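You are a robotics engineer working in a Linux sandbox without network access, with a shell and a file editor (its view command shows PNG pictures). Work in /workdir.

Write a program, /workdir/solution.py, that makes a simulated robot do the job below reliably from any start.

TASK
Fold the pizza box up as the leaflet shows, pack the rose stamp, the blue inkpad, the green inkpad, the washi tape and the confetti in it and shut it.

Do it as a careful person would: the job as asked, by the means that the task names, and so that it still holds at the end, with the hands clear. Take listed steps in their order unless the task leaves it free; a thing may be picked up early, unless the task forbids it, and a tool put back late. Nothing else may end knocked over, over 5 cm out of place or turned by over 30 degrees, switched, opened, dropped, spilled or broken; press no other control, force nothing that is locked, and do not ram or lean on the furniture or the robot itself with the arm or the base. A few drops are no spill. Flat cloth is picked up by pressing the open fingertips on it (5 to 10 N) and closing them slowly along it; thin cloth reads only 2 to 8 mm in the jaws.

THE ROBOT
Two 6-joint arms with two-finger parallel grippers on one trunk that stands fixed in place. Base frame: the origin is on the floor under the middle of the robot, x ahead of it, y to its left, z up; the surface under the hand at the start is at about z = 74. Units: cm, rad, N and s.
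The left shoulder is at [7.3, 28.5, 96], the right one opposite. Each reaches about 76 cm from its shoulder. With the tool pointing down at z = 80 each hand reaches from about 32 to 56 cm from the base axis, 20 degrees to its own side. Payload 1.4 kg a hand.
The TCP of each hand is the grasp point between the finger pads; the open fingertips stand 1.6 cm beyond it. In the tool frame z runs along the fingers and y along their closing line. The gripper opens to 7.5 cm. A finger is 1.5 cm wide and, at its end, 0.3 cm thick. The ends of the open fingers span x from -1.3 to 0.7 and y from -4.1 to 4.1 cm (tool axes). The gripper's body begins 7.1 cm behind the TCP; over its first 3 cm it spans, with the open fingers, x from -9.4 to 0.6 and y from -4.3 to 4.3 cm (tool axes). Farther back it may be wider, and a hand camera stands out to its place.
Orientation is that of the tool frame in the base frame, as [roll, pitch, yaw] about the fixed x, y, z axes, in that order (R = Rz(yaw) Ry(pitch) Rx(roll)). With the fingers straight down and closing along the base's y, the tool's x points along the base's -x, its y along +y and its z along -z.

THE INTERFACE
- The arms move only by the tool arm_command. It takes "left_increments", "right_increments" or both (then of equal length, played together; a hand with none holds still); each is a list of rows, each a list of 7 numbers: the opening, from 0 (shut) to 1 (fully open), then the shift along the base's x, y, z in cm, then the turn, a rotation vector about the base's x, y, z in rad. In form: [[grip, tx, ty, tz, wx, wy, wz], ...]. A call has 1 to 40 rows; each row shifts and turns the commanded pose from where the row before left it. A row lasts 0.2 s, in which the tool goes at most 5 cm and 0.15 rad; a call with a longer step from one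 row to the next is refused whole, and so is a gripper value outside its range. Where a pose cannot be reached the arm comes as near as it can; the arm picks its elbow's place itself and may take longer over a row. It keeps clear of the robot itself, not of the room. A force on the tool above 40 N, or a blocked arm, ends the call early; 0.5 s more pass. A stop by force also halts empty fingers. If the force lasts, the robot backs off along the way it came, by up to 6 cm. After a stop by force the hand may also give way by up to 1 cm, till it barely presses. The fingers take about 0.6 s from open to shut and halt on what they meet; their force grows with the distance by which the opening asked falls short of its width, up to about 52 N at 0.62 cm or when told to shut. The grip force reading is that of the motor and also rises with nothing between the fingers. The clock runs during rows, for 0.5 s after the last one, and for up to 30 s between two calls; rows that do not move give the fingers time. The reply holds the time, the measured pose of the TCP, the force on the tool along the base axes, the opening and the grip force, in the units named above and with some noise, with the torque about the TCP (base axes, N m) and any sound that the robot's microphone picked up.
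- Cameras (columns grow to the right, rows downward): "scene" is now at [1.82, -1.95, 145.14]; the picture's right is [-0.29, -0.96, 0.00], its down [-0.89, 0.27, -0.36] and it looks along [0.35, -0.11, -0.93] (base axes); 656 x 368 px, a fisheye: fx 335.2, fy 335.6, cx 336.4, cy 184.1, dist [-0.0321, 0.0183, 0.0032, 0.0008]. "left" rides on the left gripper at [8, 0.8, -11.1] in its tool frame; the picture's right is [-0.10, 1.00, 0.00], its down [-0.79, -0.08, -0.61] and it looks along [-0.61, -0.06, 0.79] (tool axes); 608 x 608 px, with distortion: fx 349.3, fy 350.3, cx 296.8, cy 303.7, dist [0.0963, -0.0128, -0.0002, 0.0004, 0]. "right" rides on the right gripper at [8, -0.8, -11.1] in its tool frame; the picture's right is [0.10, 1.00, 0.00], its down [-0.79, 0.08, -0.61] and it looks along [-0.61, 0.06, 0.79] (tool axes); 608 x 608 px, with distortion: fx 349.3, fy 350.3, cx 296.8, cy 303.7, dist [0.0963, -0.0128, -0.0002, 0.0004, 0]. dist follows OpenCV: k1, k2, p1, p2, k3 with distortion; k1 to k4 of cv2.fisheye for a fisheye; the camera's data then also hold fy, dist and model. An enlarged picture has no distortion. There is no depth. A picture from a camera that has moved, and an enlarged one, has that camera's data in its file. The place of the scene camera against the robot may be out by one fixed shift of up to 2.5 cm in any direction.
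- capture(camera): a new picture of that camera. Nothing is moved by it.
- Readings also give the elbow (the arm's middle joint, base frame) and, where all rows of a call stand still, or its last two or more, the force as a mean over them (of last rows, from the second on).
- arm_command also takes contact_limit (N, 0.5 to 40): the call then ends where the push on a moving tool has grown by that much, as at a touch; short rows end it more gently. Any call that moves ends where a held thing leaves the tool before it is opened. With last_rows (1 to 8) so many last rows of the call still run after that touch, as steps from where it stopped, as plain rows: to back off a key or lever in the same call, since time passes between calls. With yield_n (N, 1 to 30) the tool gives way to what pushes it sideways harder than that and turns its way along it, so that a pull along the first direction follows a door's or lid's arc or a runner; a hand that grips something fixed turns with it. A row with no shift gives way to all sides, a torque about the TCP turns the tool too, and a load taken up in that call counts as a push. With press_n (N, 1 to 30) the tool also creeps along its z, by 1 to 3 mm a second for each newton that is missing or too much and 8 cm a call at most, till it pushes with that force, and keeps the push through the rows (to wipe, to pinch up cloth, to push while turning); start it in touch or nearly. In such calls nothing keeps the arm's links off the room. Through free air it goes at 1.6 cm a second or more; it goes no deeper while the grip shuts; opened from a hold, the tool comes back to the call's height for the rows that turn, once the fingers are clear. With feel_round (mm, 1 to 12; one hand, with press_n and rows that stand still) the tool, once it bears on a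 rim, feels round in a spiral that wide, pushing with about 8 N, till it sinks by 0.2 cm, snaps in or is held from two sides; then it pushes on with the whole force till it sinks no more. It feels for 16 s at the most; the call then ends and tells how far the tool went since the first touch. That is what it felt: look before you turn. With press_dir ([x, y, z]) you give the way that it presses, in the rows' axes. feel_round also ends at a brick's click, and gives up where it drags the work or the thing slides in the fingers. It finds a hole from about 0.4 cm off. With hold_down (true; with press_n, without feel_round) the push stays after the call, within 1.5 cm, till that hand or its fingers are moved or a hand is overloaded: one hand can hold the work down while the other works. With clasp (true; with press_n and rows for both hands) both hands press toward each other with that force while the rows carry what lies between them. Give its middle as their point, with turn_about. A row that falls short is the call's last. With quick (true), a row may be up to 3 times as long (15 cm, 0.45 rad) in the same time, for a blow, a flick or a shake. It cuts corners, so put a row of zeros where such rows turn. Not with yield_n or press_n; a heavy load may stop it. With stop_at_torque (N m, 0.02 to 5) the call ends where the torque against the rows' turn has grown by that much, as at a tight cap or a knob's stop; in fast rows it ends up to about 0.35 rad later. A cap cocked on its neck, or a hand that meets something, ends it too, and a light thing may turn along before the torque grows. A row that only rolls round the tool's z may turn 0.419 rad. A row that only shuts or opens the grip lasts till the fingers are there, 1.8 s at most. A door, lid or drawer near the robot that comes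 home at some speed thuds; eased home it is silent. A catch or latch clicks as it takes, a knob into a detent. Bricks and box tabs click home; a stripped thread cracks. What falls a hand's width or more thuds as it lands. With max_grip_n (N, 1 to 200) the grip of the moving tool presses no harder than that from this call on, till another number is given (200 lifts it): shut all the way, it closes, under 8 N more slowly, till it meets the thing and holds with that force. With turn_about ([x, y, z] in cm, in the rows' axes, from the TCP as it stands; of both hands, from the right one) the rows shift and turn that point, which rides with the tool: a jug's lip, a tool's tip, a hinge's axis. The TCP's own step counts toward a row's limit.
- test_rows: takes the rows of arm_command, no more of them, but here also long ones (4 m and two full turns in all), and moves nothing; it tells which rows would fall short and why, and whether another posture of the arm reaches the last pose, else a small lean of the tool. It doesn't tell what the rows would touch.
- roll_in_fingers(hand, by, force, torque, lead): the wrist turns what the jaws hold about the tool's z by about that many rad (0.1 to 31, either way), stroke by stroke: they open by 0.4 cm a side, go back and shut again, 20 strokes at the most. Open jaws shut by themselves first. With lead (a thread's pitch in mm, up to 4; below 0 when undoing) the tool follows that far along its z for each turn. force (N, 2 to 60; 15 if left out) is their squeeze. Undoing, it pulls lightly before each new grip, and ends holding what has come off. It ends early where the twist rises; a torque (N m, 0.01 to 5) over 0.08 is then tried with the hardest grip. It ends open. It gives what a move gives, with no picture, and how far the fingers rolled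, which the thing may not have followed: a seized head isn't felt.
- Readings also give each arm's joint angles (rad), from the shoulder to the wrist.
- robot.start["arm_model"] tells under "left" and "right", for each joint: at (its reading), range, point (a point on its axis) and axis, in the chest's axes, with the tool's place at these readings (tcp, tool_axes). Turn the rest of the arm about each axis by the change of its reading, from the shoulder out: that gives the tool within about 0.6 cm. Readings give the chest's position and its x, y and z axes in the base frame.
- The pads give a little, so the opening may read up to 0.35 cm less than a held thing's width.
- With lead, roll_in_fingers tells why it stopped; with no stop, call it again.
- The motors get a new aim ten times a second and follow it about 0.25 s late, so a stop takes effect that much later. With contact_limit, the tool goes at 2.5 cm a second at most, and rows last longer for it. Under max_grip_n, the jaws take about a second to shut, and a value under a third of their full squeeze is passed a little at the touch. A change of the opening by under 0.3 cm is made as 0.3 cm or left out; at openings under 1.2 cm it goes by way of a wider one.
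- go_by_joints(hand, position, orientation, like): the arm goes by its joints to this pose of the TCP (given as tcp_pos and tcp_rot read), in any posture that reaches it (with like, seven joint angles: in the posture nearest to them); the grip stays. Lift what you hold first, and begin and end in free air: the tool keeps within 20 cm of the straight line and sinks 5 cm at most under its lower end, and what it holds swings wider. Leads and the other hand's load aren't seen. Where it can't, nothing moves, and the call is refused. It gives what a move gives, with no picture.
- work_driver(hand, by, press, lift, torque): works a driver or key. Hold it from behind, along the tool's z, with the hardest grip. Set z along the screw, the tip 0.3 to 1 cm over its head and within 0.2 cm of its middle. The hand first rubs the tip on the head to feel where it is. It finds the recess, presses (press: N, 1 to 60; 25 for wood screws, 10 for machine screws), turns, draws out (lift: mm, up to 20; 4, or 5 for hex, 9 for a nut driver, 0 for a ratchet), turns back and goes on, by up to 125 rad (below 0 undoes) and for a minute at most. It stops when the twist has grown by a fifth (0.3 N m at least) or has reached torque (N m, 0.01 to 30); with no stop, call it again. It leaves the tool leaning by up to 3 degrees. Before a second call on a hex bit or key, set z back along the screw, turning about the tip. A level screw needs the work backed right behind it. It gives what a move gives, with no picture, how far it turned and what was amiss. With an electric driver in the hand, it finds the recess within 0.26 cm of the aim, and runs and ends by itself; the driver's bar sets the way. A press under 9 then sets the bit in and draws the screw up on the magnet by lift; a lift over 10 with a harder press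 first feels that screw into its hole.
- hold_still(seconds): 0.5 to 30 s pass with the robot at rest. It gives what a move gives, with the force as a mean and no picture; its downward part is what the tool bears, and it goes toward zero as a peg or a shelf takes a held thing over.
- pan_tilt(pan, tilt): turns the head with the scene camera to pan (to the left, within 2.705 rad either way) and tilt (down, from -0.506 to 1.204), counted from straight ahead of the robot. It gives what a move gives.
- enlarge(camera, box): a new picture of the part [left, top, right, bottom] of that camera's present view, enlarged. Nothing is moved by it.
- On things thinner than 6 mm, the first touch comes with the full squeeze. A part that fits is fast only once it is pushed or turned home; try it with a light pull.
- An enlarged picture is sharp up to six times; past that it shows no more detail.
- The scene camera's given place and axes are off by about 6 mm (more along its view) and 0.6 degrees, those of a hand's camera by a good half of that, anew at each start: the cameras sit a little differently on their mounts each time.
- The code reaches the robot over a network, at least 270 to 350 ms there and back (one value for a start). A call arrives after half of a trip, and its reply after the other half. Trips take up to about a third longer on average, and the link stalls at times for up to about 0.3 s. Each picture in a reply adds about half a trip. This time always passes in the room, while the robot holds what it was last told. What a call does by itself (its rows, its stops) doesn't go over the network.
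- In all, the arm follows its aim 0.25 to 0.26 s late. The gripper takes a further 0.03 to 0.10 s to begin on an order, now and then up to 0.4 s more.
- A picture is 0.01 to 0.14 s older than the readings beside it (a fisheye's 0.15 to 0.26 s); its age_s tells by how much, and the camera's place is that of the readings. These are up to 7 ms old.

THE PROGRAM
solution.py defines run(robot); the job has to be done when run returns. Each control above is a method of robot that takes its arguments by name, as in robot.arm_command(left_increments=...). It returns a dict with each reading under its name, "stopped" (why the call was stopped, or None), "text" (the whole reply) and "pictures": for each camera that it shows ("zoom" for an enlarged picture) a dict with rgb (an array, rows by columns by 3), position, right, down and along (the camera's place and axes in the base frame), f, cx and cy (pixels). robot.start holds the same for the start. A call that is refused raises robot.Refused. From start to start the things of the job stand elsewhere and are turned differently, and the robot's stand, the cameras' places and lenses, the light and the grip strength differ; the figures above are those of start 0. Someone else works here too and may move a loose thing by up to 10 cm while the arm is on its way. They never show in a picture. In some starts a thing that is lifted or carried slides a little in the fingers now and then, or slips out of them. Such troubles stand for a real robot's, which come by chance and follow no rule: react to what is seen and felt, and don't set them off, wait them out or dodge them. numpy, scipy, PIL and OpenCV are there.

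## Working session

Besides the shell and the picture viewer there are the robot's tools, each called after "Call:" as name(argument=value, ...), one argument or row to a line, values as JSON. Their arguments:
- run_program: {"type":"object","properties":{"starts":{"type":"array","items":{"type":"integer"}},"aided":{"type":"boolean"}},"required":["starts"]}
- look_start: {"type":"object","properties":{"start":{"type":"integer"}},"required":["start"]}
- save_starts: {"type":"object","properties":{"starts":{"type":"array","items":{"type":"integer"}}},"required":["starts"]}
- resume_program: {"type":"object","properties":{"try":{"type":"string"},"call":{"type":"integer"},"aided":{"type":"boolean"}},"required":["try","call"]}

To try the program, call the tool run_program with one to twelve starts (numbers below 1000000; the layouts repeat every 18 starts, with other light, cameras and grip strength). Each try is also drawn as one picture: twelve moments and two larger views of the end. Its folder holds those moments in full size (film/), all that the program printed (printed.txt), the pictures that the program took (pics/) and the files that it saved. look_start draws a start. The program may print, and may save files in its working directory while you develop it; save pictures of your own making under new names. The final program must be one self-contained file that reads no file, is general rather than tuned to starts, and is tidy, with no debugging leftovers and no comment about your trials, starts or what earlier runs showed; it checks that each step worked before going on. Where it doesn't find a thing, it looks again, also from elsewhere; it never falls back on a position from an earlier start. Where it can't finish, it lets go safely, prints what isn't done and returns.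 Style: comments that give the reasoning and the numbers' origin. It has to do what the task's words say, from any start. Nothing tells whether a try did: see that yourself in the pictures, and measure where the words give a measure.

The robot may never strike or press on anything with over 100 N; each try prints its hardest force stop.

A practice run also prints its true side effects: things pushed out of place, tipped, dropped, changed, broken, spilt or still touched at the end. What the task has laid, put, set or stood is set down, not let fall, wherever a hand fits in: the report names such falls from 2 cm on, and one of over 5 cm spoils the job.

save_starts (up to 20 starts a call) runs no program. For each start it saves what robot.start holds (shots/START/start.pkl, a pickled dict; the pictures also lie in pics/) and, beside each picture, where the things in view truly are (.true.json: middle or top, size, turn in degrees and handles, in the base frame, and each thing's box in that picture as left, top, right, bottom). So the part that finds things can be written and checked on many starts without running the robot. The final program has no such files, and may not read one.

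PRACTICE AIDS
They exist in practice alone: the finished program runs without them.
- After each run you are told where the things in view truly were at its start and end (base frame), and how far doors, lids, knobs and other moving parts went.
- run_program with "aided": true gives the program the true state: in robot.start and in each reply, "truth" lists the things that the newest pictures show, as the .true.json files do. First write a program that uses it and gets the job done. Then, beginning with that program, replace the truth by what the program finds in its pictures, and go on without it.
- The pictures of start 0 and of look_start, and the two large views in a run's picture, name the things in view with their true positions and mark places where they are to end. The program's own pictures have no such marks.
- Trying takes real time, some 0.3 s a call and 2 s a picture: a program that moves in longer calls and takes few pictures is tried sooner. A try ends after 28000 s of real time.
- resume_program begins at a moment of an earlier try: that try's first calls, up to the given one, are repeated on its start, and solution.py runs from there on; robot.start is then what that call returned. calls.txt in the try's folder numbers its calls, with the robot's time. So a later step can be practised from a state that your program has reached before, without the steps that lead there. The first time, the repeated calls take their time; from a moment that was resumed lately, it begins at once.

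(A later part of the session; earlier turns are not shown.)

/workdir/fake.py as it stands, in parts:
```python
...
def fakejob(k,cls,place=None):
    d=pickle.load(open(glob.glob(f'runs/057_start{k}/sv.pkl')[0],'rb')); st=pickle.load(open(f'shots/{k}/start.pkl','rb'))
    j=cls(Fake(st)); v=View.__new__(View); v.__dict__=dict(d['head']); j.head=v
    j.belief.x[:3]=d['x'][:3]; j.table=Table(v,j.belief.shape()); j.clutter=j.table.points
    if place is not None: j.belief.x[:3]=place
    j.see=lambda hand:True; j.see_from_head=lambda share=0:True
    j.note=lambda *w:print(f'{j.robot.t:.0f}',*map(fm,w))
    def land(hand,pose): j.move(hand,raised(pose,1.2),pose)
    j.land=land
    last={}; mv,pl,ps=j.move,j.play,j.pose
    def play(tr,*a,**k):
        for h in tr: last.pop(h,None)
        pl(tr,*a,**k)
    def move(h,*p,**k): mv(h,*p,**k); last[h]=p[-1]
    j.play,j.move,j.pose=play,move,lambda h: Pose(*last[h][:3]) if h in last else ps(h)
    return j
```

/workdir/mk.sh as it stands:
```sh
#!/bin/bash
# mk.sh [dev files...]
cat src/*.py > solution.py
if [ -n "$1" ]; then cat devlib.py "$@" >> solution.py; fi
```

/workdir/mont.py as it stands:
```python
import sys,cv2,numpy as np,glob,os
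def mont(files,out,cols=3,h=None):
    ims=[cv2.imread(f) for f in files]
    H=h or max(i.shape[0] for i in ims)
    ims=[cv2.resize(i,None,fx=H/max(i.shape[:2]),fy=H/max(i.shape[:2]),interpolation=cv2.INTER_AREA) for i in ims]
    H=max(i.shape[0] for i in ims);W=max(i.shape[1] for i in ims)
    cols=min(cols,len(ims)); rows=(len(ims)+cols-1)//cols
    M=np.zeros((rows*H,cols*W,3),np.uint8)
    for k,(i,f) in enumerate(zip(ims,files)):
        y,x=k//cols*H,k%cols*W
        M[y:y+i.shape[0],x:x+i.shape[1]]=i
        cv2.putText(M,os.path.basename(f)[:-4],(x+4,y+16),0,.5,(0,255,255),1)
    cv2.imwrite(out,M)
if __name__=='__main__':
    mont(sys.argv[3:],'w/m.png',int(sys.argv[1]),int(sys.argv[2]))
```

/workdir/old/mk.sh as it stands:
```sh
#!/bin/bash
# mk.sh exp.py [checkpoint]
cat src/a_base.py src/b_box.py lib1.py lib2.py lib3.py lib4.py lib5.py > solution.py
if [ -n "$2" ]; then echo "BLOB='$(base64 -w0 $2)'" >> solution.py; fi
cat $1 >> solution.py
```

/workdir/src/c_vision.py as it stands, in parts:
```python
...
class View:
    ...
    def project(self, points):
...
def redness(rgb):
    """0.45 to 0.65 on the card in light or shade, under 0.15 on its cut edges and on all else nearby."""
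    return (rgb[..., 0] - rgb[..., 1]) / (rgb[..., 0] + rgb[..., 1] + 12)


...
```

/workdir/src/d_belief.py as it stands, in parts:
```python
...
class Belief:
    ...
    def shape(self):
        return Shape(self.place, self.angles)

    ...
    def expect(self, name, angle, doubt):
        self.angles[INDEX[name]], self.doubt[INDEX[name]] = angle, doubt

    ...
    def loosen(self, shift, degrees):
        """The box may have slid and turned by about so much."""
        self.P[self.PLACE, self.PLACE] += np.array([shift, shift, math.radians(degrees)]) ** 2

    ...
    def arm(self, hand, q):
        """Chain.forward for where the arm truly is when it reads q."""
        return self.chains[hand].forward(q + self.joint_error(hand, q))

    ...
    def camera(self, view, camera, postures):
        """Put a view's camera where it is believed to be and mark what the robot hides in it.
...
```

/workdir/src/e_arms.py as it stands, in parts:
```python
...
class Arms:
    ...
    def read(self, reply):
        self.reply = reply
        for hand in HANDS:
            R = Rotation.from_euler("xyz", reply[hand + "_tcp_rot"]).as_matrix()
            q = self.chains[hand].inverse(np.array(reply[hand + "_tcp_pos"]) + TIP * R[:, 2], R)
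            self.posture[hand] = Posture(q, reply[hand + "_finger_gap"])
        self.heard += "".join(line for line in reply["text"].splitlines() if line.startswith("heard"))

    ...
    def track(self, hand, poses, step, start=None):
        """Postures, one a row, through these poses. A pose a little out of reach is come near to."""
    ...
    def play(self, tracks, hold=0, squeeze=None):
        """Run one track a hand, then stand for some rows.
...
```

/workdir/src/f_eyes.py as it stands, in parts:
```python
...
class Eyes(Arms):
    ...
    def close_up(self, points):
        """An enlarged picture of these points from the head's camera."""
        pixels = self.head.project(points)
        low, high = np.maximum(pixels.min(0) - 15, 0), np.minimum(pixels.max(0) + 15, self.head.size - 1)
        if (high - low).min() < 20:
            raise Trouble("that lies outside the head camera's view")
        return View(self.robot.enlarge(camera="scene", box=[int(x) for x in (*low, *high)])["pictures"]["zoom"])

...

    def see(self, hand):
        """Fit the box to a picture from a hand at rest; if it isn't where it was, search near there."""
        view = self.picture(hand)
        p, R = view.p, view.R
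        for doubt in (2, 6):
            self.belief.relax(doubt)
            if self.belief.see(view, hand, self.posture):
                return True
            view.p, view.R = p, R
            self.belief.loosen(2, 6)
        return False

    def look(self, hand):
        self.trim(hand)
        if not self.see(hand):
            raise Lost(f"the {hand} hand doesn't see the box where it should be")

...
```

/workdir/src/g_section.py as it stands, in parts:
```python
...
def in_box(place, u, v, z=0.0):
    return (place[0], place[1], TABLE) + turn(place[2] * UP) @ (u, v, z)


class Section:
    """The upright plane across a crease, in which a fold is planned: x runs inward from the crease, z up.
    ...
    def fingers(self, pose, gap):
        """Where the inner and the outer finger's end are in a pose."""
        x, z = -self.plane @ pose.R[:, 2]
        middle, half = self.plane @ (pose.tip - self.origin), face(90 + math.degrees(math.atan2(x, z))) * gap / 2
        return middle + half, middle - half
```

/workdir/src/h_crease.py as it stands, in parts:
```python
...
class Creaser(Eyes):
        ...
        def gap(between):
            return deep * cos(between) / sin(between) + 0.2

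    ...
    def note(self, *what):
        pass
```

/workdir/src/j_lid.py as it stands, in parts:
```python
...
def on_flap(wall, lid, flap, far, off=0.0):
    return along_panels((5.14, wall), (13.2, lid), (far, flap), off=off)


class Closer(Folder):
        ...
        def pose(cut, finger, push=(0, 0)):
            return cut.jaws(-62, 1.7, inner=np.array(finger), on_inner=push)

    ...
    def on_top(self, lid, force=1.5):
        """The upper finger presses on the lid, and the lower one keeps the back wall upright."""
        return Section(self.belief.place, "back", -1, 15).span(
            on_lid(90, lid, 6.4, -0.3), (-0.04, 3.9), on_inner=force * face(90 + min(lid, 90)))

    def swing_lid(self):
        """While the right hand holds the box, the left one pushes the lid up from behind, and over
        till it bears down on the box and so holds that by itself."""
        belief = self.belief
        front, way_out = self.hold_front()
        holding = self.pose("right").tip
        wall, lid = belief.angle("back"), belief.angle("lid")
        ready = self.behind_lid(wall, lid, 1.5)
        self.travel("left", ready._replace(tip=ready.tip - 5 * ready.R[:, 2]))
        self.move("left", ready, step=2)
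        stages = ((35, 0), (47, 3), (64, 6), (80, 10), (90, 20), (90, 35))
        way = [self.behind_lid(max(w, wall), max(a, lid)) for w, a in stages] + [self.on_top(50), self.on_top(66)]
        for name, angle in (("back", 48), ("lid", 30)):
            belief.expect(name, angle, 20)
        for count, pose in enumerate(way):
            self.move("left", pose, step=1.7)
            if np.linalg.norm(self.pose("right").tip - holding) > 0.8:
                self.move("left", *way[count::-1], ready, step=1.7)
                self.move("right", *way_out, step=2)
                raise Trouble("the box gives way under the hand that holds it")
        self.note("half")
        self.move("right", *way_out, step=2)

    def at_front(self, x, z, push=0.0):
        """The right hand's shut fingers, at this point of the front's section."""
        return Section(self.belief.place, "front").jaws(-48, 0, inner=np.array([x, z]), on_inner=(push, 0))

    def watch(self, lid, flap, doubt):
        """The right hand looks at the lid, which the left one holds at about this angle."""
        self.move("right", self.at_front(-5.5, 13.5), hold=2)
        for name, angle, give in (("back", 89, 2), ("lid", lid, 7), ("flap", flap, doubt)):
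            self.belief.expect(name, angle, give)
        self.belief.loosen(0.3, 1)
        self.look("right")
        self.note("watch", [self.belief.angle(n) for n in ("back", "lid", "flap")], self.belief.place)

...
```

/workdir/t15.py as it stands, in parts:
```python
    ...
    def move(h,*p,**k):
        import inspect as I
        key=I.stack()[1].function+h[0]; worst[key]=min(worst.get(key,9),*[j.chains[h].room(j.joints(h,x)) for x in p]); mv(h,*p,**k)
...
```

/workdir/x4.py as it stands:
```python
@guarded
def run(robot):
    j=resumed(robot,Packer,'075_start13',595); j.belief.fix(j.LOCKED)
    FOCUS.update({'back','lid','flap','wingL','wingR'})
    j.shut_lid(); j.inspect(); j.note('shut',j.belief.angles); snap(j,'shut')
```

```bash
cd /workdir && python mont.py 3 560 runs/078_start13/see00[2-7].jpg; sed -n 1,190p src/c_vision.py
```

```text
# ---------------------------------------------------------------- pictures

class View:
    """A picture with its camera; R's columns are the picture's right, down and along."""

    def __init__(self, picture):
        self.rgb = picture["rgb"]
        self.p = np.array(picture["position"], float)
        u, _, vt = np.linalg.svd(np.column_stack([picture[k] for k in ("right", "down", "along")]))
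        self.R = u @ vt
        self.f = np.array([picture["f"], picture.get("fy", picture["f"])], float)
        self.c = np.array([picture["cx"], picture["cy"]], float)
        self.model, self.dist = picture.get("model"), picture.get("dist")
        self.size = np.array(self.rgb.shape[1::-1])
        self.hidden = np.zeros(self.rgb.shape[:2], np.uint8)  # where the robot is in the way

    def project(self, points):
        X, Y, Z = np.moveaxis((np.asarray(points, float) - self.p) @ self.R, -1, 0)
        if self.model == "fisheye":
            r = np.maximum(np.hypot(X, Y), 1e-9)
            t = np.arctan2(r, Z)
            k = self.dist
            scale = t * (1 + k[0] * t**2 + k[1] * t**4 + k[2] * t**6 + k[3] * t**8) / r
            x, y = X * scale, Y * scale
        else:
            Z = np.maximum(Z, 0.3)
            x, y = X / Z, Y / Z
            if self.model == "radial":
                k1, k2, p1, p2, k3 = self.dist
                r2 = np.minimum(x * x + y * y, 2.0)  # the polynomial holds only within the picture
                s = 1 + k1 * r2 + k2 * r2**2 + k3 * r2**3
                x, y = (x * s + 2 * p1 * x * y + p2 * (r2 + 2 * x * x),
                        y * s + p1 * (r2 + 2 * y * y) + 2 * p2 * x * y)
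        return np.stack([x, y], -1) * self.f + self.c

    def hide(self, points, margin):
        """Mark the convex part with these corners, and a margin in pixels, as hidden."""
        points = points[(points - self.p) @ self.R[:, 2] > 1.5]
        if len(points) > 2:
            hull = cv2.convexHull(np.clip(self.project(points), -3000, 3000).astype(np.int32))
            cv2.fillPoly(self.hidden, [hull], 1)
            cv2.polylines(self.hidden, [hull], True, 1, 2 * margin)

    def shows(self, pixels):
        """Which of these pixels lie in the picture, and clear of the robot."""
        inside = ((pixels > 4) & (pixels < self.size - 5)).all(-1)
        x, y = np.moveaxis(np.clip(pixels, 0, self.size - 1).astype(int), -1, 0)
        return inside & (self.hidden[y, x] == 0)


def redness(rgb):
    """0.45 to 0.65 on the card in light or shade, under 0.15 on its cut edges and on all else nearby."""
    return (rgb[..., 0] - rgb[..., 1]) / (rgb[..., 0] + rgb[..., 1] + 12)


class Edges:
    """The steps in a picture that have red card on their redder side, filed by place and direction."""

    TURNED = 45.0  # a step turned by one rad is as unlike as one that lies this many pixels away
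    KIND = 10.0  # and so much for card against card in place of card against something else

    def __init__(self, view):
        rgb = cv2.GaussianBlur(view.rgb.astype(np.float32), (0, 0), 1.1)
        excess = rgb[..., 0] - rgb[..., 1]
        level = (cv2.dilate(excess, np.ones((7, 7))).clip(0) + 40) / 150  # steps in the shade count as much
        gx, gy = (cv2.Sobel(excess, cv2.CV_32F, *order) / level for order in ((1, 0), (0, 1)))
        y, x = np.nonzero(cv2.Canny(gx.astype(np.int16), gy.astype(np.int16), 20, 36, L2gradient=True))
        down = -unit(np.c_[gx[y, x], gy[y, x]])
        place = np.c_[x, y].astype(float)
        red = redness(rgb)
        inner, outer = (ndimage.map_coordinates(red, (place + s * down).T[::-1], order=1, mode="nearest")
                        for s in (-2.5, 2.5))
        keep = (inner > 0.27) & view.shows(place)
        self.place, self.down = place[keep], down[keep]
        contrast = np.clip(1.3 * (1 - outer[keep] / inner[keep]), 0, 1)
        self.tree = cKDTree(np.c_[self.place, self.TURNED * self.down, self.KIND * contrast])

    def match(self, pixels, normals, contrast):
        """For each expected step, the offset to the likest one seen and how unlike it is otherwise."""
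        if len(self.place) == 0 or len(pixels) == 0:
            return np.zeros(len(pixels)), np.full(len(pixels), 1e3)
        far, k = self.tree.query(np.c_[pixels, self.TURNED * normals, self.KIND * contrast])
        either = np.flatnonzero(contrast == 0)  # between two faces of card either one may be the brighter
        far2, k2 = self.tree.query(np.c_[pixels, -self.TURNED * normals, contrast][either])
        better = far2 < far[either]
        far[either[better]], k[either[better]] = far2[better], k2[better]
        offset = dots(self.place[k] - pixels, normals)
        return offset, np.sqrt(np.maximum(far**2 - offset**2, 0))


def expected_edges(shape, view):
    """The steps that a shape should show: panel, point, direction across (away from the red), contrast.

    A face's outline shows against the room, against its own pale cut edge, or by a change of
    shade against another panel. A cut edge's far border shows where card lies behind it."""
    point, out, normal = shape.rim()
    ray = unit(point - view.p)
    facing = -dots(normal, ray)
    strip = RIM_CUT & (-dots(out, ray) > 0.3)
    near = np.sign(facing)[:, None] * normal
    across = unit(np.cross(np.cross(normal, out), ray))
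    across *= np.sign(dots(across, np.where(strip[:, None], -near, out)))[:, None]
    seen = view.shows(view.project(point)) & (ray @ view.R[:, 2] > 0.3)
    first, second = np.flatnonzero(seen & (strip | (np.abs(facing) > 0.12))), np.flatnonzero(seen & strip)
    both, sign = np.r_[first, second], np.r_[np.ones(len(first)), -np.ones(len(second))][:, None]
    point, across = point[both] + sign * near[both] * CARD / 2, sign * across[both]
    panel, strip, rows = RIM_PANEL[both], strip[both], np.arange(len(both))

    inner, outer = shape.hits(view.p, point - 0.2 * across), shape.hits(view.p, point + 0.25 * across)
    outer[rows, panel] = np.inf
    inner_gap, outer_gap = inner.min(1), outer.min(1)
    red_inside = np.isfinite(inner_gap) & ((inner.argmin(1) == panel) | (strip & (inner_gap > -0.3)))
    other = shape.R[outer.argmin(1), :, 2]
    shaded = (outer_gap > -0.8) & ((np.abs(dots(other, normal[both])) < 0.8) | (outer_gap > 1.5))
    bare = np.isinf(outer_gap)
    keep = red_inside & (bare | np.where(strip, outer_gap > 0.6, shaded))
    contrast = np.where(bare, 1.0, np.where(strip, 0.7, 0.0))
    along = np.cross(normal, out)[both]
    return panel[keep], point[keep], across[keep], along[keep], contrast[keep]


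Match = namedtuple("Match", "offset unlike weight slopes panel pixels across")


def match_shape(shape, view, edges):
    """Lay a shape over a picture. For each expected step: the offset to the one seen and its
    unlikeness (cm), a weight, and how the step moves with a shift and a turn (rad) of the whole
    and with each crease (degrees)."""
    panel, point, across, along, contrast = expected_edges(shape, view)
    pixels = view.project(point)
    spread = np.stack([(view.project(point + 0.01 * e) - pixels) * 100 for e in np.eye(3)], -1)
    run, step = np.einsum("nij,nj->ni", spread, along), np.einsum("nij,nj->ni", spread, across)
    normals = unit(run[:, ::-1] * (1, -1))
    normals *= np.sign(dots(normals, step))[:, None]
    scale = np.maximum(dots(normals, step), 1e-3)  # pixels a cm
    offset, unlike = edges.match(pixels, normals, contrast)
    slope = np.einsum("ni,nij->nj", normals, spread) / scale[:, None]
    pivots = np.einsum("kij,kj->ki", shape.R, PIVOTS) + shape.t
    creases = np.einsum("kij,kj->ki", shape.R, CREASES)
    moment = np.cross(point, slope)
    by_crease = (moment @ creases.T + slope @ np.cross(pivots, creases).T) * CARRIED[panel] * math.pi / 180
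    weight = np.minimum(np.linalg.norm(run, axis=1) / scale, 1) * np.where(contrast > 0, 1, 0.4)
    slopes = np.c_[slope, np.cross(point - shape.t[0], slope), by_crease]
    return Match(offset / scale, np.maximum(unlike - 9, 0) / scale, weight, slopes, panel, pixels, normals / scale[:, None])


def shared_weights(m):
    """The weights of a match, shared out where several expected steps claim the same one in the picture."""
    apart = m.pixels[None] - m.pixels[:, None]
    across, along = (np.abs(np.einsum("ijk,ik->ij", apart, way)) for way in (m.across, m.across[:, ::-1] * (1, -1)))
    same = (unit(m.across) @ unit(m.across).T > 0.7) * np.clip(2 - across / 0.2, 0, 1) * np.clip(1 - along / RIM_STEP, 0, 1)
    return m.weight / np.maximum(same @ m.weight, 1)


def finger_end(view, guess):
    """The pixel of a finger's end near a guess, or None unless it stands dark against a light ground."""
    x, y = np.round(guess).astype(int) - (30, 30)
    light = cv2.GaussianBlur(view.rgb[y:y + 75, x:x + 61].max(2).astype(np.float32), (0, 0), 0.7)
    light = cv2.resize(light, None, fx=4, fy=4, interpolation=cv2.INTER_LINEAR)
    finger, ground = np.percentile(light[-60:], 20), np.percentile(light[:120], 15)
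    if ground < finger + 35:
        return None
    labels, _ = ndimage.label(light < (finger + ground) / 2)
    dark = labels == np.bincount(labels[-1], minlength=2)[1:].argmax() + 1
    top = dark.any(1).argmax()
    if top == 0 or not 20 < dark[top + 16].sum() < 56:  # 4 pixels down it is about 9 wide
        return None
    return np.array([x + np.nonzero(dark[top:top + 16])[1].mean() / 4, y + top / 4]) - 0.375


CELL = 0.4  # cm a pixel of the map of the table
MAP_X, MAP_Y = np.arange(8, 84, CELL), np.arange(-60, 80, CELL)


def cells(points):
    """Column and row of the map for places on the table."""
    return (np.asarray(points)[..., 1::-1] - (MAP_Y[0], MAP_X[0])) / CELL


def from_above(view, height=0.0):
    """The picture laid flat on a level at this height over the table, and where it shows anything."""
    pixels = view.project(np.stack(np.broadcast_arrays(MAP_X[:, None], MAP_Y, TABLE + height), -1))
    flat = cv2.remap(view.rgb, pixels.astype(np.float32), None, cv2.INTER_LINEAR)
    return flat.astype(np.float32), view.shows(pixels)


def silhouette(shape, view):
    """The cells of the map that the box covers as this camera sees it."""
    mask = np.zeros((len(MAP_X), len(MAP_Y)), np.uint8)
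    for k in range(len(NAMES)):
```

View /workdir/w/m.png

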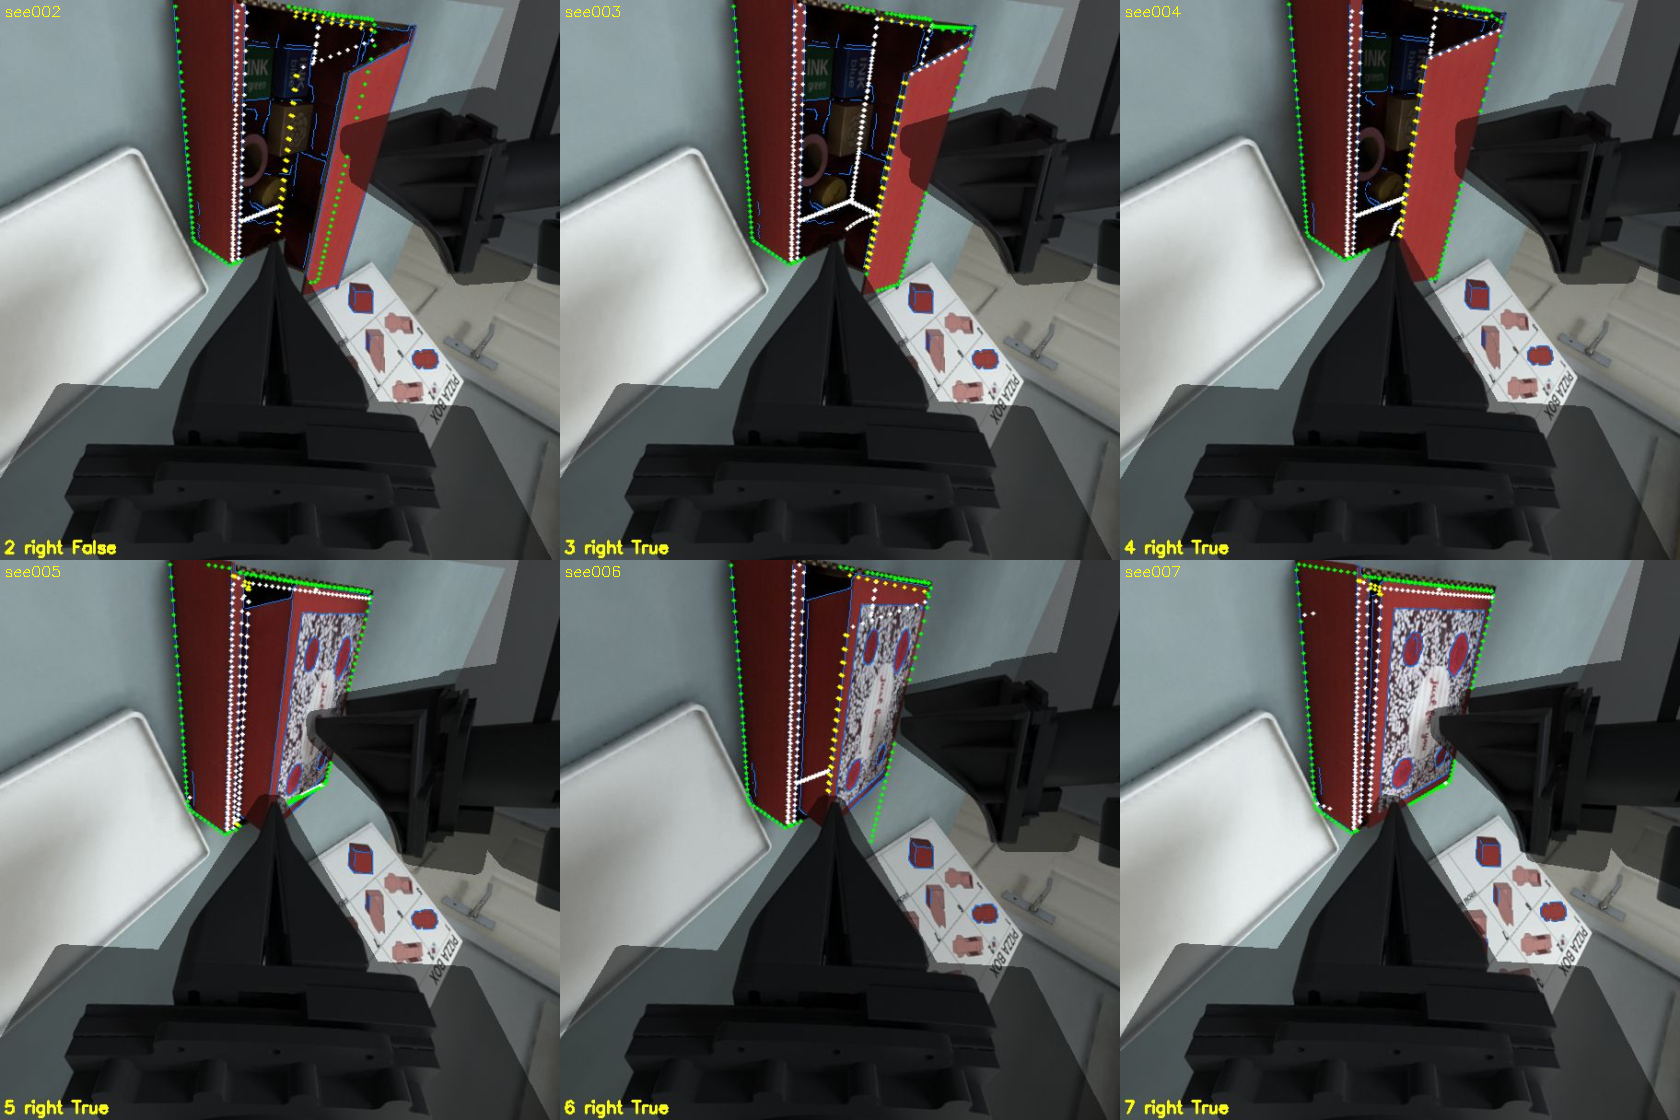

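```bash
cd /workdir && python - <<'E'
f='src/j_lid.py'
s=open(f).read()
a=s.index('    def watch')
s=s[:a]+'''    def hold_ajar(self, lag):
        """Bring the lid to 61 degrees, as the right hand sees it; beyond 69 the flap's edge no longer
        passes over the front wall. Gives the degrees by which the lid trails the soft left arm."""
        belief = self.belief
        for _ in range(4):
            self.play({"left": self.track("left", [self.on_top(61 + lag)], 1),
                       "right": self.track("right", [self.at_front(-5.5, 13.5)], 3)}, hold=2)
            for name, angle, doubt in (("back", 89, 2), ("lid", 61, 10), ("flap", max(belief.angle("flap"), 35), 7)):
                belief.expect(name, angle, doubt)
            belief.loosen(0.3, 1)
            self.look("right")
            short = 61 - belief.angle("lid")
            self.note("watch", lag, [self.belief.angle(n) for n in ("back", "lid", "flap")], self.belief.place, Section(belief.place, "back").fingers(self.pose("left"), self.gap["left"]))
            lag = np.clip(lag + short, -8, 25)
            if abs(short) < 3:
                break
        return lag

    def tuck_flap(self, lag):
        """Bend the flap in with the right hand, and lower the lid till the flap is behind the front wall.
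        It is bent no farther than it must be, about 107 degrees, or it would lose its spring."""
        wall, lid, flap = (self.belief.angle(name) for name in ("back", "lid", "flap"))

        def guide(lid, flap, push, stand_off=0.35):
            x, z = on_flap(wall, lid, flap, 3.2, -stand_off)
            return self.at_front(14.12 - x, z, push)

        self.move("right", guide(lid, flap - 8, 0, 3), guide(lid, flap, 0, 1.2), step=2)
        self.move("right", guide(lid, 70, 0.7), guide(lid + 2, 85, 1.4), guide(64, 98, 2), step=0.7, hold=1)
        self.note("guide")
        for lid, *finger in ((68, 1.25, 7.3, 2.2), (77, 1.15, 6.5, 2.2), (82, 0.55, 6.2, 1)):
            self.play({"left": self.track("left", [self.on_top(lid + lag)], 0.5),
                       "right": self.track("right", [self.at_front(*finger)], 0.5)}, hold=1)
            self.note("tuck", lid, finger)
        self.move("right", self.at_front(-2, 6.5), self.at_front(-7, 9), step=2)

    def flap_sticks_out(self):
        """Whether the head sees card ahead of the front wall, where a flap that missed would lie."""
        points = np.array([in_box(self.belief.place, u, v, 5.3) for u in range(-4, 5) for v in (-9.0, -9.5)])
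        view = self.close_up(self.belief.shape().points())
        self.belief.camera(view, "scene", self.posture)
        x, y = np.clip(view.project(points), 0, view.size - 1).astype(int).T
        self.note("red", np.median(redness(view.rgb[y, x].astype(float))))
        return np.median(redness(view.rgb[y, x].astype(float))) > 0.27

    def shut_lid(self):
        """The flap must not be creased to a right angle, for only its spring against the inner wall
        keeps the lid down. It would land on the front wall, so it is tucked in on the way."""
        belief, lag = self.belief, 10
        self.swing_lid()
        for _ in range(3):
            lag = self.hold_ajar(lag)
            self.tuck_flap(lag)
            if not self.flap_sticks_out():
                break
        self.move("left", self.on_top(87 + lag, 2), self.on_top(90 + lag, 6), step=0.5, hold=2)
        self.note("pressed", Section(belief.place, "back").fingers(self.pose("left"), self.gap["left"]), self.reply["left_contact_force"])
        down, back = self.on_top(90, 0), Section(belief.place, "back").plane
        self.move("left", *[down._replace(tip=down.tip + way @ back) for way in np.array([(-0.7, 1.5), (-0.7, 6), (-6, 12)])], step=2)
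        for name, angle in (("back", 88), ("lid", 93), ("flap", 86), ("wingL", 90), ("wingR", 90)):
            belief.expect(name, angle, 5)
        belief.loosen(0.7, 2)


'''
s=s.replace("self.on_top(50), self.on_top(66)]","self.on_top(50), self.on_top(70)]")
open(f,'w').write(s)
E
./mk.sh x4.py
```

```text
(no output)
```

Call:
resume_program(
  try="075_start13",
  call=595,
  aided=true,
)

```text
start 13: the program ran to its end; ended at 1326 s after 21 calls; force stops 0; side effects: kit box lid is still touched; picture: runs/079_start13/film.png
truly, at the start (base frame, cm): pizza box middle [52.3, 23.0, 74.1], turned -2.0 degrees; rose stamp middle [45.7, -13.5, 75.4], turned 23.0 degrees; pizza box inside top [52.3, 23.1, 74.2], turned -2.0 degrees; blue inkpad middle [43.4, -6.7, 75.3], turned 14.0 degrees; green inkpad middle [50.2, -4.6, 75.3], turned 21.0 degrees; washi tape middle [52.5, -11.4, 75.3], turned 18.0 degrees; confetti middle [51.2, -19.4, 75.4], turned 18.0 degrees; pizza box left front ear middle [41.3, 13.7, 74.1], turned to -0.0 degrees (shut 90.0, open 0.0); pizza box left side middle [41.6, 23.3, 74.1], turned to -0.0 degrees (shut 90.0, open 0.0); pizza box front wall middle [52.0, 13.3, 74.1], turned to -0.0 degrees (shut 90.0, open 0.0); pizza box wall top middle [51.9, 10.5, 74.1], turned to -0.0 degrees (shut 90.0, open 0.0); pizza box left back ear middle [42.0, 32.9, 74.1], turned to 0.0 degrees (shut 90.0, open 0.0); pizza box inner wall middle [51.8, 7.6, 74.1], turned to -0.0 degrees (shut 90.0, open 0.0); pizza box back wall middle [52.7, 32.6, 74.1], turned to -0.0 degrees (shut 90.0, open 0.0); pizza box left lid wing middle [43.3, 42.5, 74.1], turned to 0.0 degrees (shut 90.0, open 0.0); pizza box right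 front ear middle [62.6, 12.9, 74.1], turned to -0.0 degrees (shut 90.0, open 0.0)
truly, at the end (base frame, cm): pizza box middle [38.9, 7.4, 74.1], turned -2.0 degrees; rose stamp middle [38.8, 10.9, 75.2], turned 88.0 degrees; pizza box inside top [38.9, 7.5, 74.2], turned -2.0 degrees; blue inkpad middle [34.6, 10.4, 75.2], turned -2.0 degrees; green inkpad middle [34.4, 5.6, 75.2], turned 89.0 degrees; washi tape middle [40.4, 5.2, 75.1], turned -15.0 degrees; confetti middle [44.5, 8.6, 75.2], turned -45.0 degrees; pizza box lid middle [39.0, 8.8, 82.9], turned to 56.3 degrees (shut 90.0, open 0.0); pizza box back wall middle [39.2, 14.4, 76.7], turned to 90.6 degrees (shut 90.0, open 0.0); pizza box lid flap middle [38.7, 1.2, 86.2], turned to 42.2 degrees (shut 90.0, open 0.0); pizza box left back ear middle [33.9, 14.1, 76.6], turned to 93.4 degrees (shut 90.0, open 0.0); pizza box right back ear middle [44.5, 13.8, 76.7], turned to 93.1 degrees (shut 90.0, open 0.0); pizza box left lid wing middle [31.2, 7.7, 81.4], turned to 88.9 degrees (shut 90.0, open 0.0); pizza box right lid wing middle [46.6, 7.2, 81.4], turned to 92.4 degrees (shut 90.0, open 0.0); pizza box left side middle [30.9, 7.6, 76.7], turned to 90.8 degrees (shut 90.0, open 0.0); pizza box right side middle [47.1, 7.1, 76.7], turned to 89.0 degrees (shut 90.0, open 0.0)
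truly, parts that move: pizza box left front ear turns from 90 (shut) to 0 (open) degrees: -0 at the start, -0 to 90 on the way, 90 at the end; pizza box left side turns from 90 (shut) to 0 (open) degrees: -0 at the start, -0 to 90.8 on the way, 90.8 at the end; pizza box front wall turns from 90 (shut) to 0 (open) degrees: -0 at the start, -0 to 90.5 on the way, 89.5 at the end; pizza box wall top turns from 90 (shut) to 0 (open) degrees: -0 at the start, -0 to 83.9 on the way, 83.9 at the end; pizza box left back ear turns from 90 (shut) to 0 (open) degrees: 0 at the start, 0 to 93.4 on the way, 93.4 at the end; pizza box inner wall turns from 90 (shut) to 0 (open) degrees: -0 at the start, -0 to 95.4 on the way, 95.2 at the end; pizza box back wall turns from 90 (shut) to 0 (open) degrees: -0 at the start, -0 to 90.6 on the way, 90.6 at the end; pizza box left lid wing turns from 90 (shut) to 0 (open) degrees: 0 at the start, 0 to 88.9 on the way, 88.9 at the end
```

```bash
cd /workdir && cat runs/079_start13/log.txt; python mont.py 3 560 runs/079_start13/see00[2-7].jpg
```

```text
1292/598 style front [1 0] 0.14 | flap=43 wingL=88 lid=-0 wingR=92 back=29 [38.9 7.4 -2] z74.1
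1302/602 held [0.33 5.13] [0.6 -0.1 7.3] | flap=43 wingL=88 lid=-0 wingR=92 back=29 [38.9 7.4 -2] z74.1
1305/603 held [0.58 4.92] [0.4 -1.3 12.4] | flap=43 wingL=88 lid=-0 wingR=92 back=29 [38.9 7.4 -2] z74.1
1322/613 half | flap=42 wingL=88 lid=56 wingR=92 back=91 [38.9 7.4 -2] z74.1
   see#2 right False [94 187] {'earBR': -7} [-0.5 0.2 0.1]
   see#3 right False [94 187] {'earBR': -7} [-0.5 0.2 0.1]
Traceback (most recent call last):
  File "solution.py", line 2270, in run
    try: f(robot)
         ~^^^^^^^
  File "solution.py", line 2280, in run
    j.shut_lid(); j.inspect(); j.note('shut',j.belief.angles); snap(j,'shut')
    ~~~~~~~~~~^^
  File "solution.py", line 1891, in shut_lid
    lag = self.hold_ajar(lag)
  File "solution.py", line 1850, in hold_ajar
    self.look("right")
    ~~~~~~~~~^^^^^^^^^
  File "solution.py", line 1103, in look
    raise Lost(f"the {hand} hand doesn't see the box where it should be")
<run_path>.Lost: the right hand doesn't see the box where it should be
```

```bash
cd /workdir && python - <<'E'
def sub(f,a,b,c=1):
    s=open(f).read(); assert s.count(a)>=1,(f,a); open(f,'w').write(s.replace(a,b) if c==0 else s.replace(a,b,c))
f='src/f_eyes.py'
sub(f,'def see(self, hand):','def see(self, hand, share=0.55):')
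sub(f,'if self.belief.see(view, hand, self.posture):','if self.belief.see(view, hand, self.posture, share):')
sub(f,'def look(self, hand):','def look(self, hand, share=0.55):')
sub(f,'if not self.see(hand):','if not self.see(hand, share):')
f='src/j_lid.py'
sub(f,'self.look("right")','self.look("right", 0.38)  # the edges inside lie in the dark')
sub(f,'self.note("half")','self.note("half", Section(belief.place, "back").fingers(self.pose("left"), self.gap["left"]), self.reply["left_contact_force"], self.posture["left"].gap, self.gap["left"])')
sub('fake.py','j.see=lambda hand:True','j.see=lambda hand,share=0:True')
E
./mk.sh x4.py
```

```text
(no output)
```

Call:
resume_program(
  try="075_start13",
  call=595,
  aided=true,
)

```text
start 13: the program ran to its end; ended at 1350 s after 33 calls; force stops 0; side effects: none; picture: runs/080_start13/film.png
truly, at the start (base frame, cm): pizza box middle [52.3, 23.0, 74.1], turned -2.0 degrees; rose stamp middle [45.7, -13.5, 75.4], turned 23.0 degrees; pizza box inside top [52.3, 23.1, 74.2], turned -2.0 degrees; blue inkpad middle [43.4, -6.7, 75.3], turned 14.0 degrees; green inkpad middle [50.2, -4.6, 75.3], turned 21.0 degrees; washi tape middle [52.5, -11.4, 75.3], turned 18.0 degrees; confetti middle [51.2, -19.4, 75.4], turned 18.0 degrees; pizza box left front ear middle [41.3, 13.7, 74.1], turned to -0.0 degrees (shut 90.0, open 0.0); pizza box left side middle [41.6, 23.3, 74.1], turned to -0.0 degrees (shut 90.0, open 0.0); pizza box front wall middle [52.0, 13.3, 74.1], turned to -0.0 degrees (shut 90.0, open 0.0); pizza box wall top middle [51.9, 10.5, 74.1], turned to -0.0 degrees (shut 90.0, open 0.0); pizza box left back ear middle [42.0, 32.9, 74.1], turned to 0.0 degrees (shut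 90.0, open 0.0); pizza box inner wall middle [51.8, 7.6, 74.1], turned to -0.0 degrees (shut 90.0, open 0.0); pizza box back wall middle [52.7, 32.6, 74.1], turned to -0.0 degrees (shut 90.0, open 0.0); pizza box left lid wing middle [43.3, 42.5, 74.1], turned to 0.0 degrees (shut 90.0, open 0.0); pizza box right front ear middle [62.6, 12.9, 74.1], turned to -0.0 degrees (shut 90.0, open 0.0)
truly, at the end (base frame, cm): pizza box middle [39.1, 7.3, 74.1], turned -2.0 degrees; pizza box left back ear middle [34.0, 14.3, 76.6], turned to 89.5 degrees (shut 90.0, open 0.0); pizza box back wall middle [39.3, 14.5, 76.7], turned to 87.5 degrees (shut 90.0, open 0.0)
truly, parts that move: pizza box left front ear turns from 90 (shut) to 0 (open) degrees: -0 at the start, -0 to 90.1 on the way, 89.6 at the end; pizza box left side turns from 90 (shut) to 0 (open) degrees: -0 at the start, -0 to 90.8 on the way, 90.7 at the end; pizza box front wall turns from 90 (shut) to 0 (open) degrees: -0 at the start, -0 to 90.5 on the way, 89.5 at the end; pizza box wall top turns from 90 (shut) to 0 (open) degrees: -0 at the start, -0 to 84 on the way, 84 at the end; pizza box left back ear turns from 90 (shut) to 0 (open) degrees: 0 at the start, 0 to 93.5 on the way, 89.5 at the end; pizza box inner wall turns from 90 (shut) to 0 (open) degrees: -0 at the start, -0 to 95.4 on the way, 95.2 at the end; pizza box back wall turns from 90 (shut) to 0 (open) degrees: -0 at the start, -0 to 90.6 on the way, 87.5 at the end; pizza box left lid wing turns from 90 (shut) to 0 (open) degrees: 0 at the start, 0 to 88.9 on the way, 88.2 at the end
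```

```bash
cd /workdir && cat runs/080_start13/log.txt; python mont.py 3 560 runs/080_start13/see00[2-7].jpg
```

```text
1292/598 style front [1 0] 0.14 | flap=43 wingL=88 lid=-0 wingR=92 back=29 [38.9 7.4 -2] z74.1
1302/602 held [0.28 5.19] [-0.5 -0.9 7.8] | flap=43 wingL=88 lid=-0 wingR=92 back=29 [38.9 7.4 -2] z74.1
1306/603 held [0.39 4.99] [-1.5 -2.9 13.6] | flap=43 wingL=88 lid=-0 wingR=92 back=29 [38.9 7.4 -2] z74.1
1322/613 half [[5.95 9.46] [0.1 5.51]] [-1.6 3.1 8.3] 7.04 7.06 | flap=42 wingL=88 lid=55 wingR=92 back=91 [38.9 7.5 -2] z74.1
   see#2 right True [92 186] {'earBR': -7} [-0.5 0.1 0.1]
1327/616 watch 10 [88.83 58.71 40.04] [38.4 7.48 -0.03] [[5.97 9.36] [0.07 5.52]] | flap=42 wingL=89 lid=56 wingR=92 back=91 [38.9 7.4 -2] z74.1
1332/618 guide | flap=100 wingL=89 lid=58 wingR=92 back=90 [39 7.4 -2] z74.1
1334/619 tuck 68 [1.25 7.3 2.2] | flap=107 wingL=89 lid=66 wingR=92 back=90 [39 7.3 -2] z74.1
1335/620 tuck 77 [1.15 6.5 2.2] | flap=108 wingL=89 lid=74 wingR=92 back=90 [39 7.3 -2] z74.1
1337/621 tuck 82 [0.55 6.2 1] | flap=93 wingL=89 lid=83 wingR=92 back=87 [39.1 7.3 -2] z74.1
1338/623 red -0.05 | flap=93 wingL=89 lid=84 wingR=92 back=87 [39.1 7.3 -2] z74.1
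1341/624 pressed [[6.23 5.47] [-0.13 5.3]] [-2.3 -0.6 13.2] | flap=93 wingL=88 lid=91 wingR=92 back=88 [39.1 7.3 -2] z74.1
1348/627 shut [0 89.44 83.99 96 85.54 93.92 86 89.32 89.01 89.5 90.08 89.13 86.64 89.5 90] | flap=93 wingL=88 lid=91 wingR=92 back=88 [39.1 7.3 -2] z74.1
```

```bash
cd /workdir && python mont.py 2 700 runs/080_start13/see004.jpg runs/080_start13/snap_shut.jpg; ls runs/080_start13; cat runs/080_start13/printed.txt | head
```

```text
calls.txt
ck598.pkl
ck627.pkl
film
film.png
log.txt
pics
printed.txt
see000.jpg
see000.pkl
see001.jpg
see001.pkl
see002.jpg
see002.pkl
see003.jpg
see003.pkl
snap_shut.jpg
solution.py
start.pkl[ WARN:0@0.008] global loadsave.cpp:275 findDecoder imread_('runs/080_start13/see004.jpg'): can't open/read file: check file path/integrity
Traceback (most recent call last):
  File "/workdir/mont.py", line 15, in <module>
    mont(sys.argv[3:],'w/m.png',int(sys.argv[1]),int(sys.argv[2]))
    ~~~~^^^^^^^^^^^^^^^^^^^^^^^^^^^^^^^^^^^^^^^^^^^^^^^^^^^^^^^^^^
  File "/workdir/mont.py", line 5, in mont
    ims=[cv2.resize(i,None,fx=H/max(i.shape[:2]),fy=H/max(i.shape[:2]),interpolation=cv2.INTER_AREA) for i in ims]
                                    ^^^^^^^
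AttributeError: 'NoneType' object has no attribute 'shape'
```

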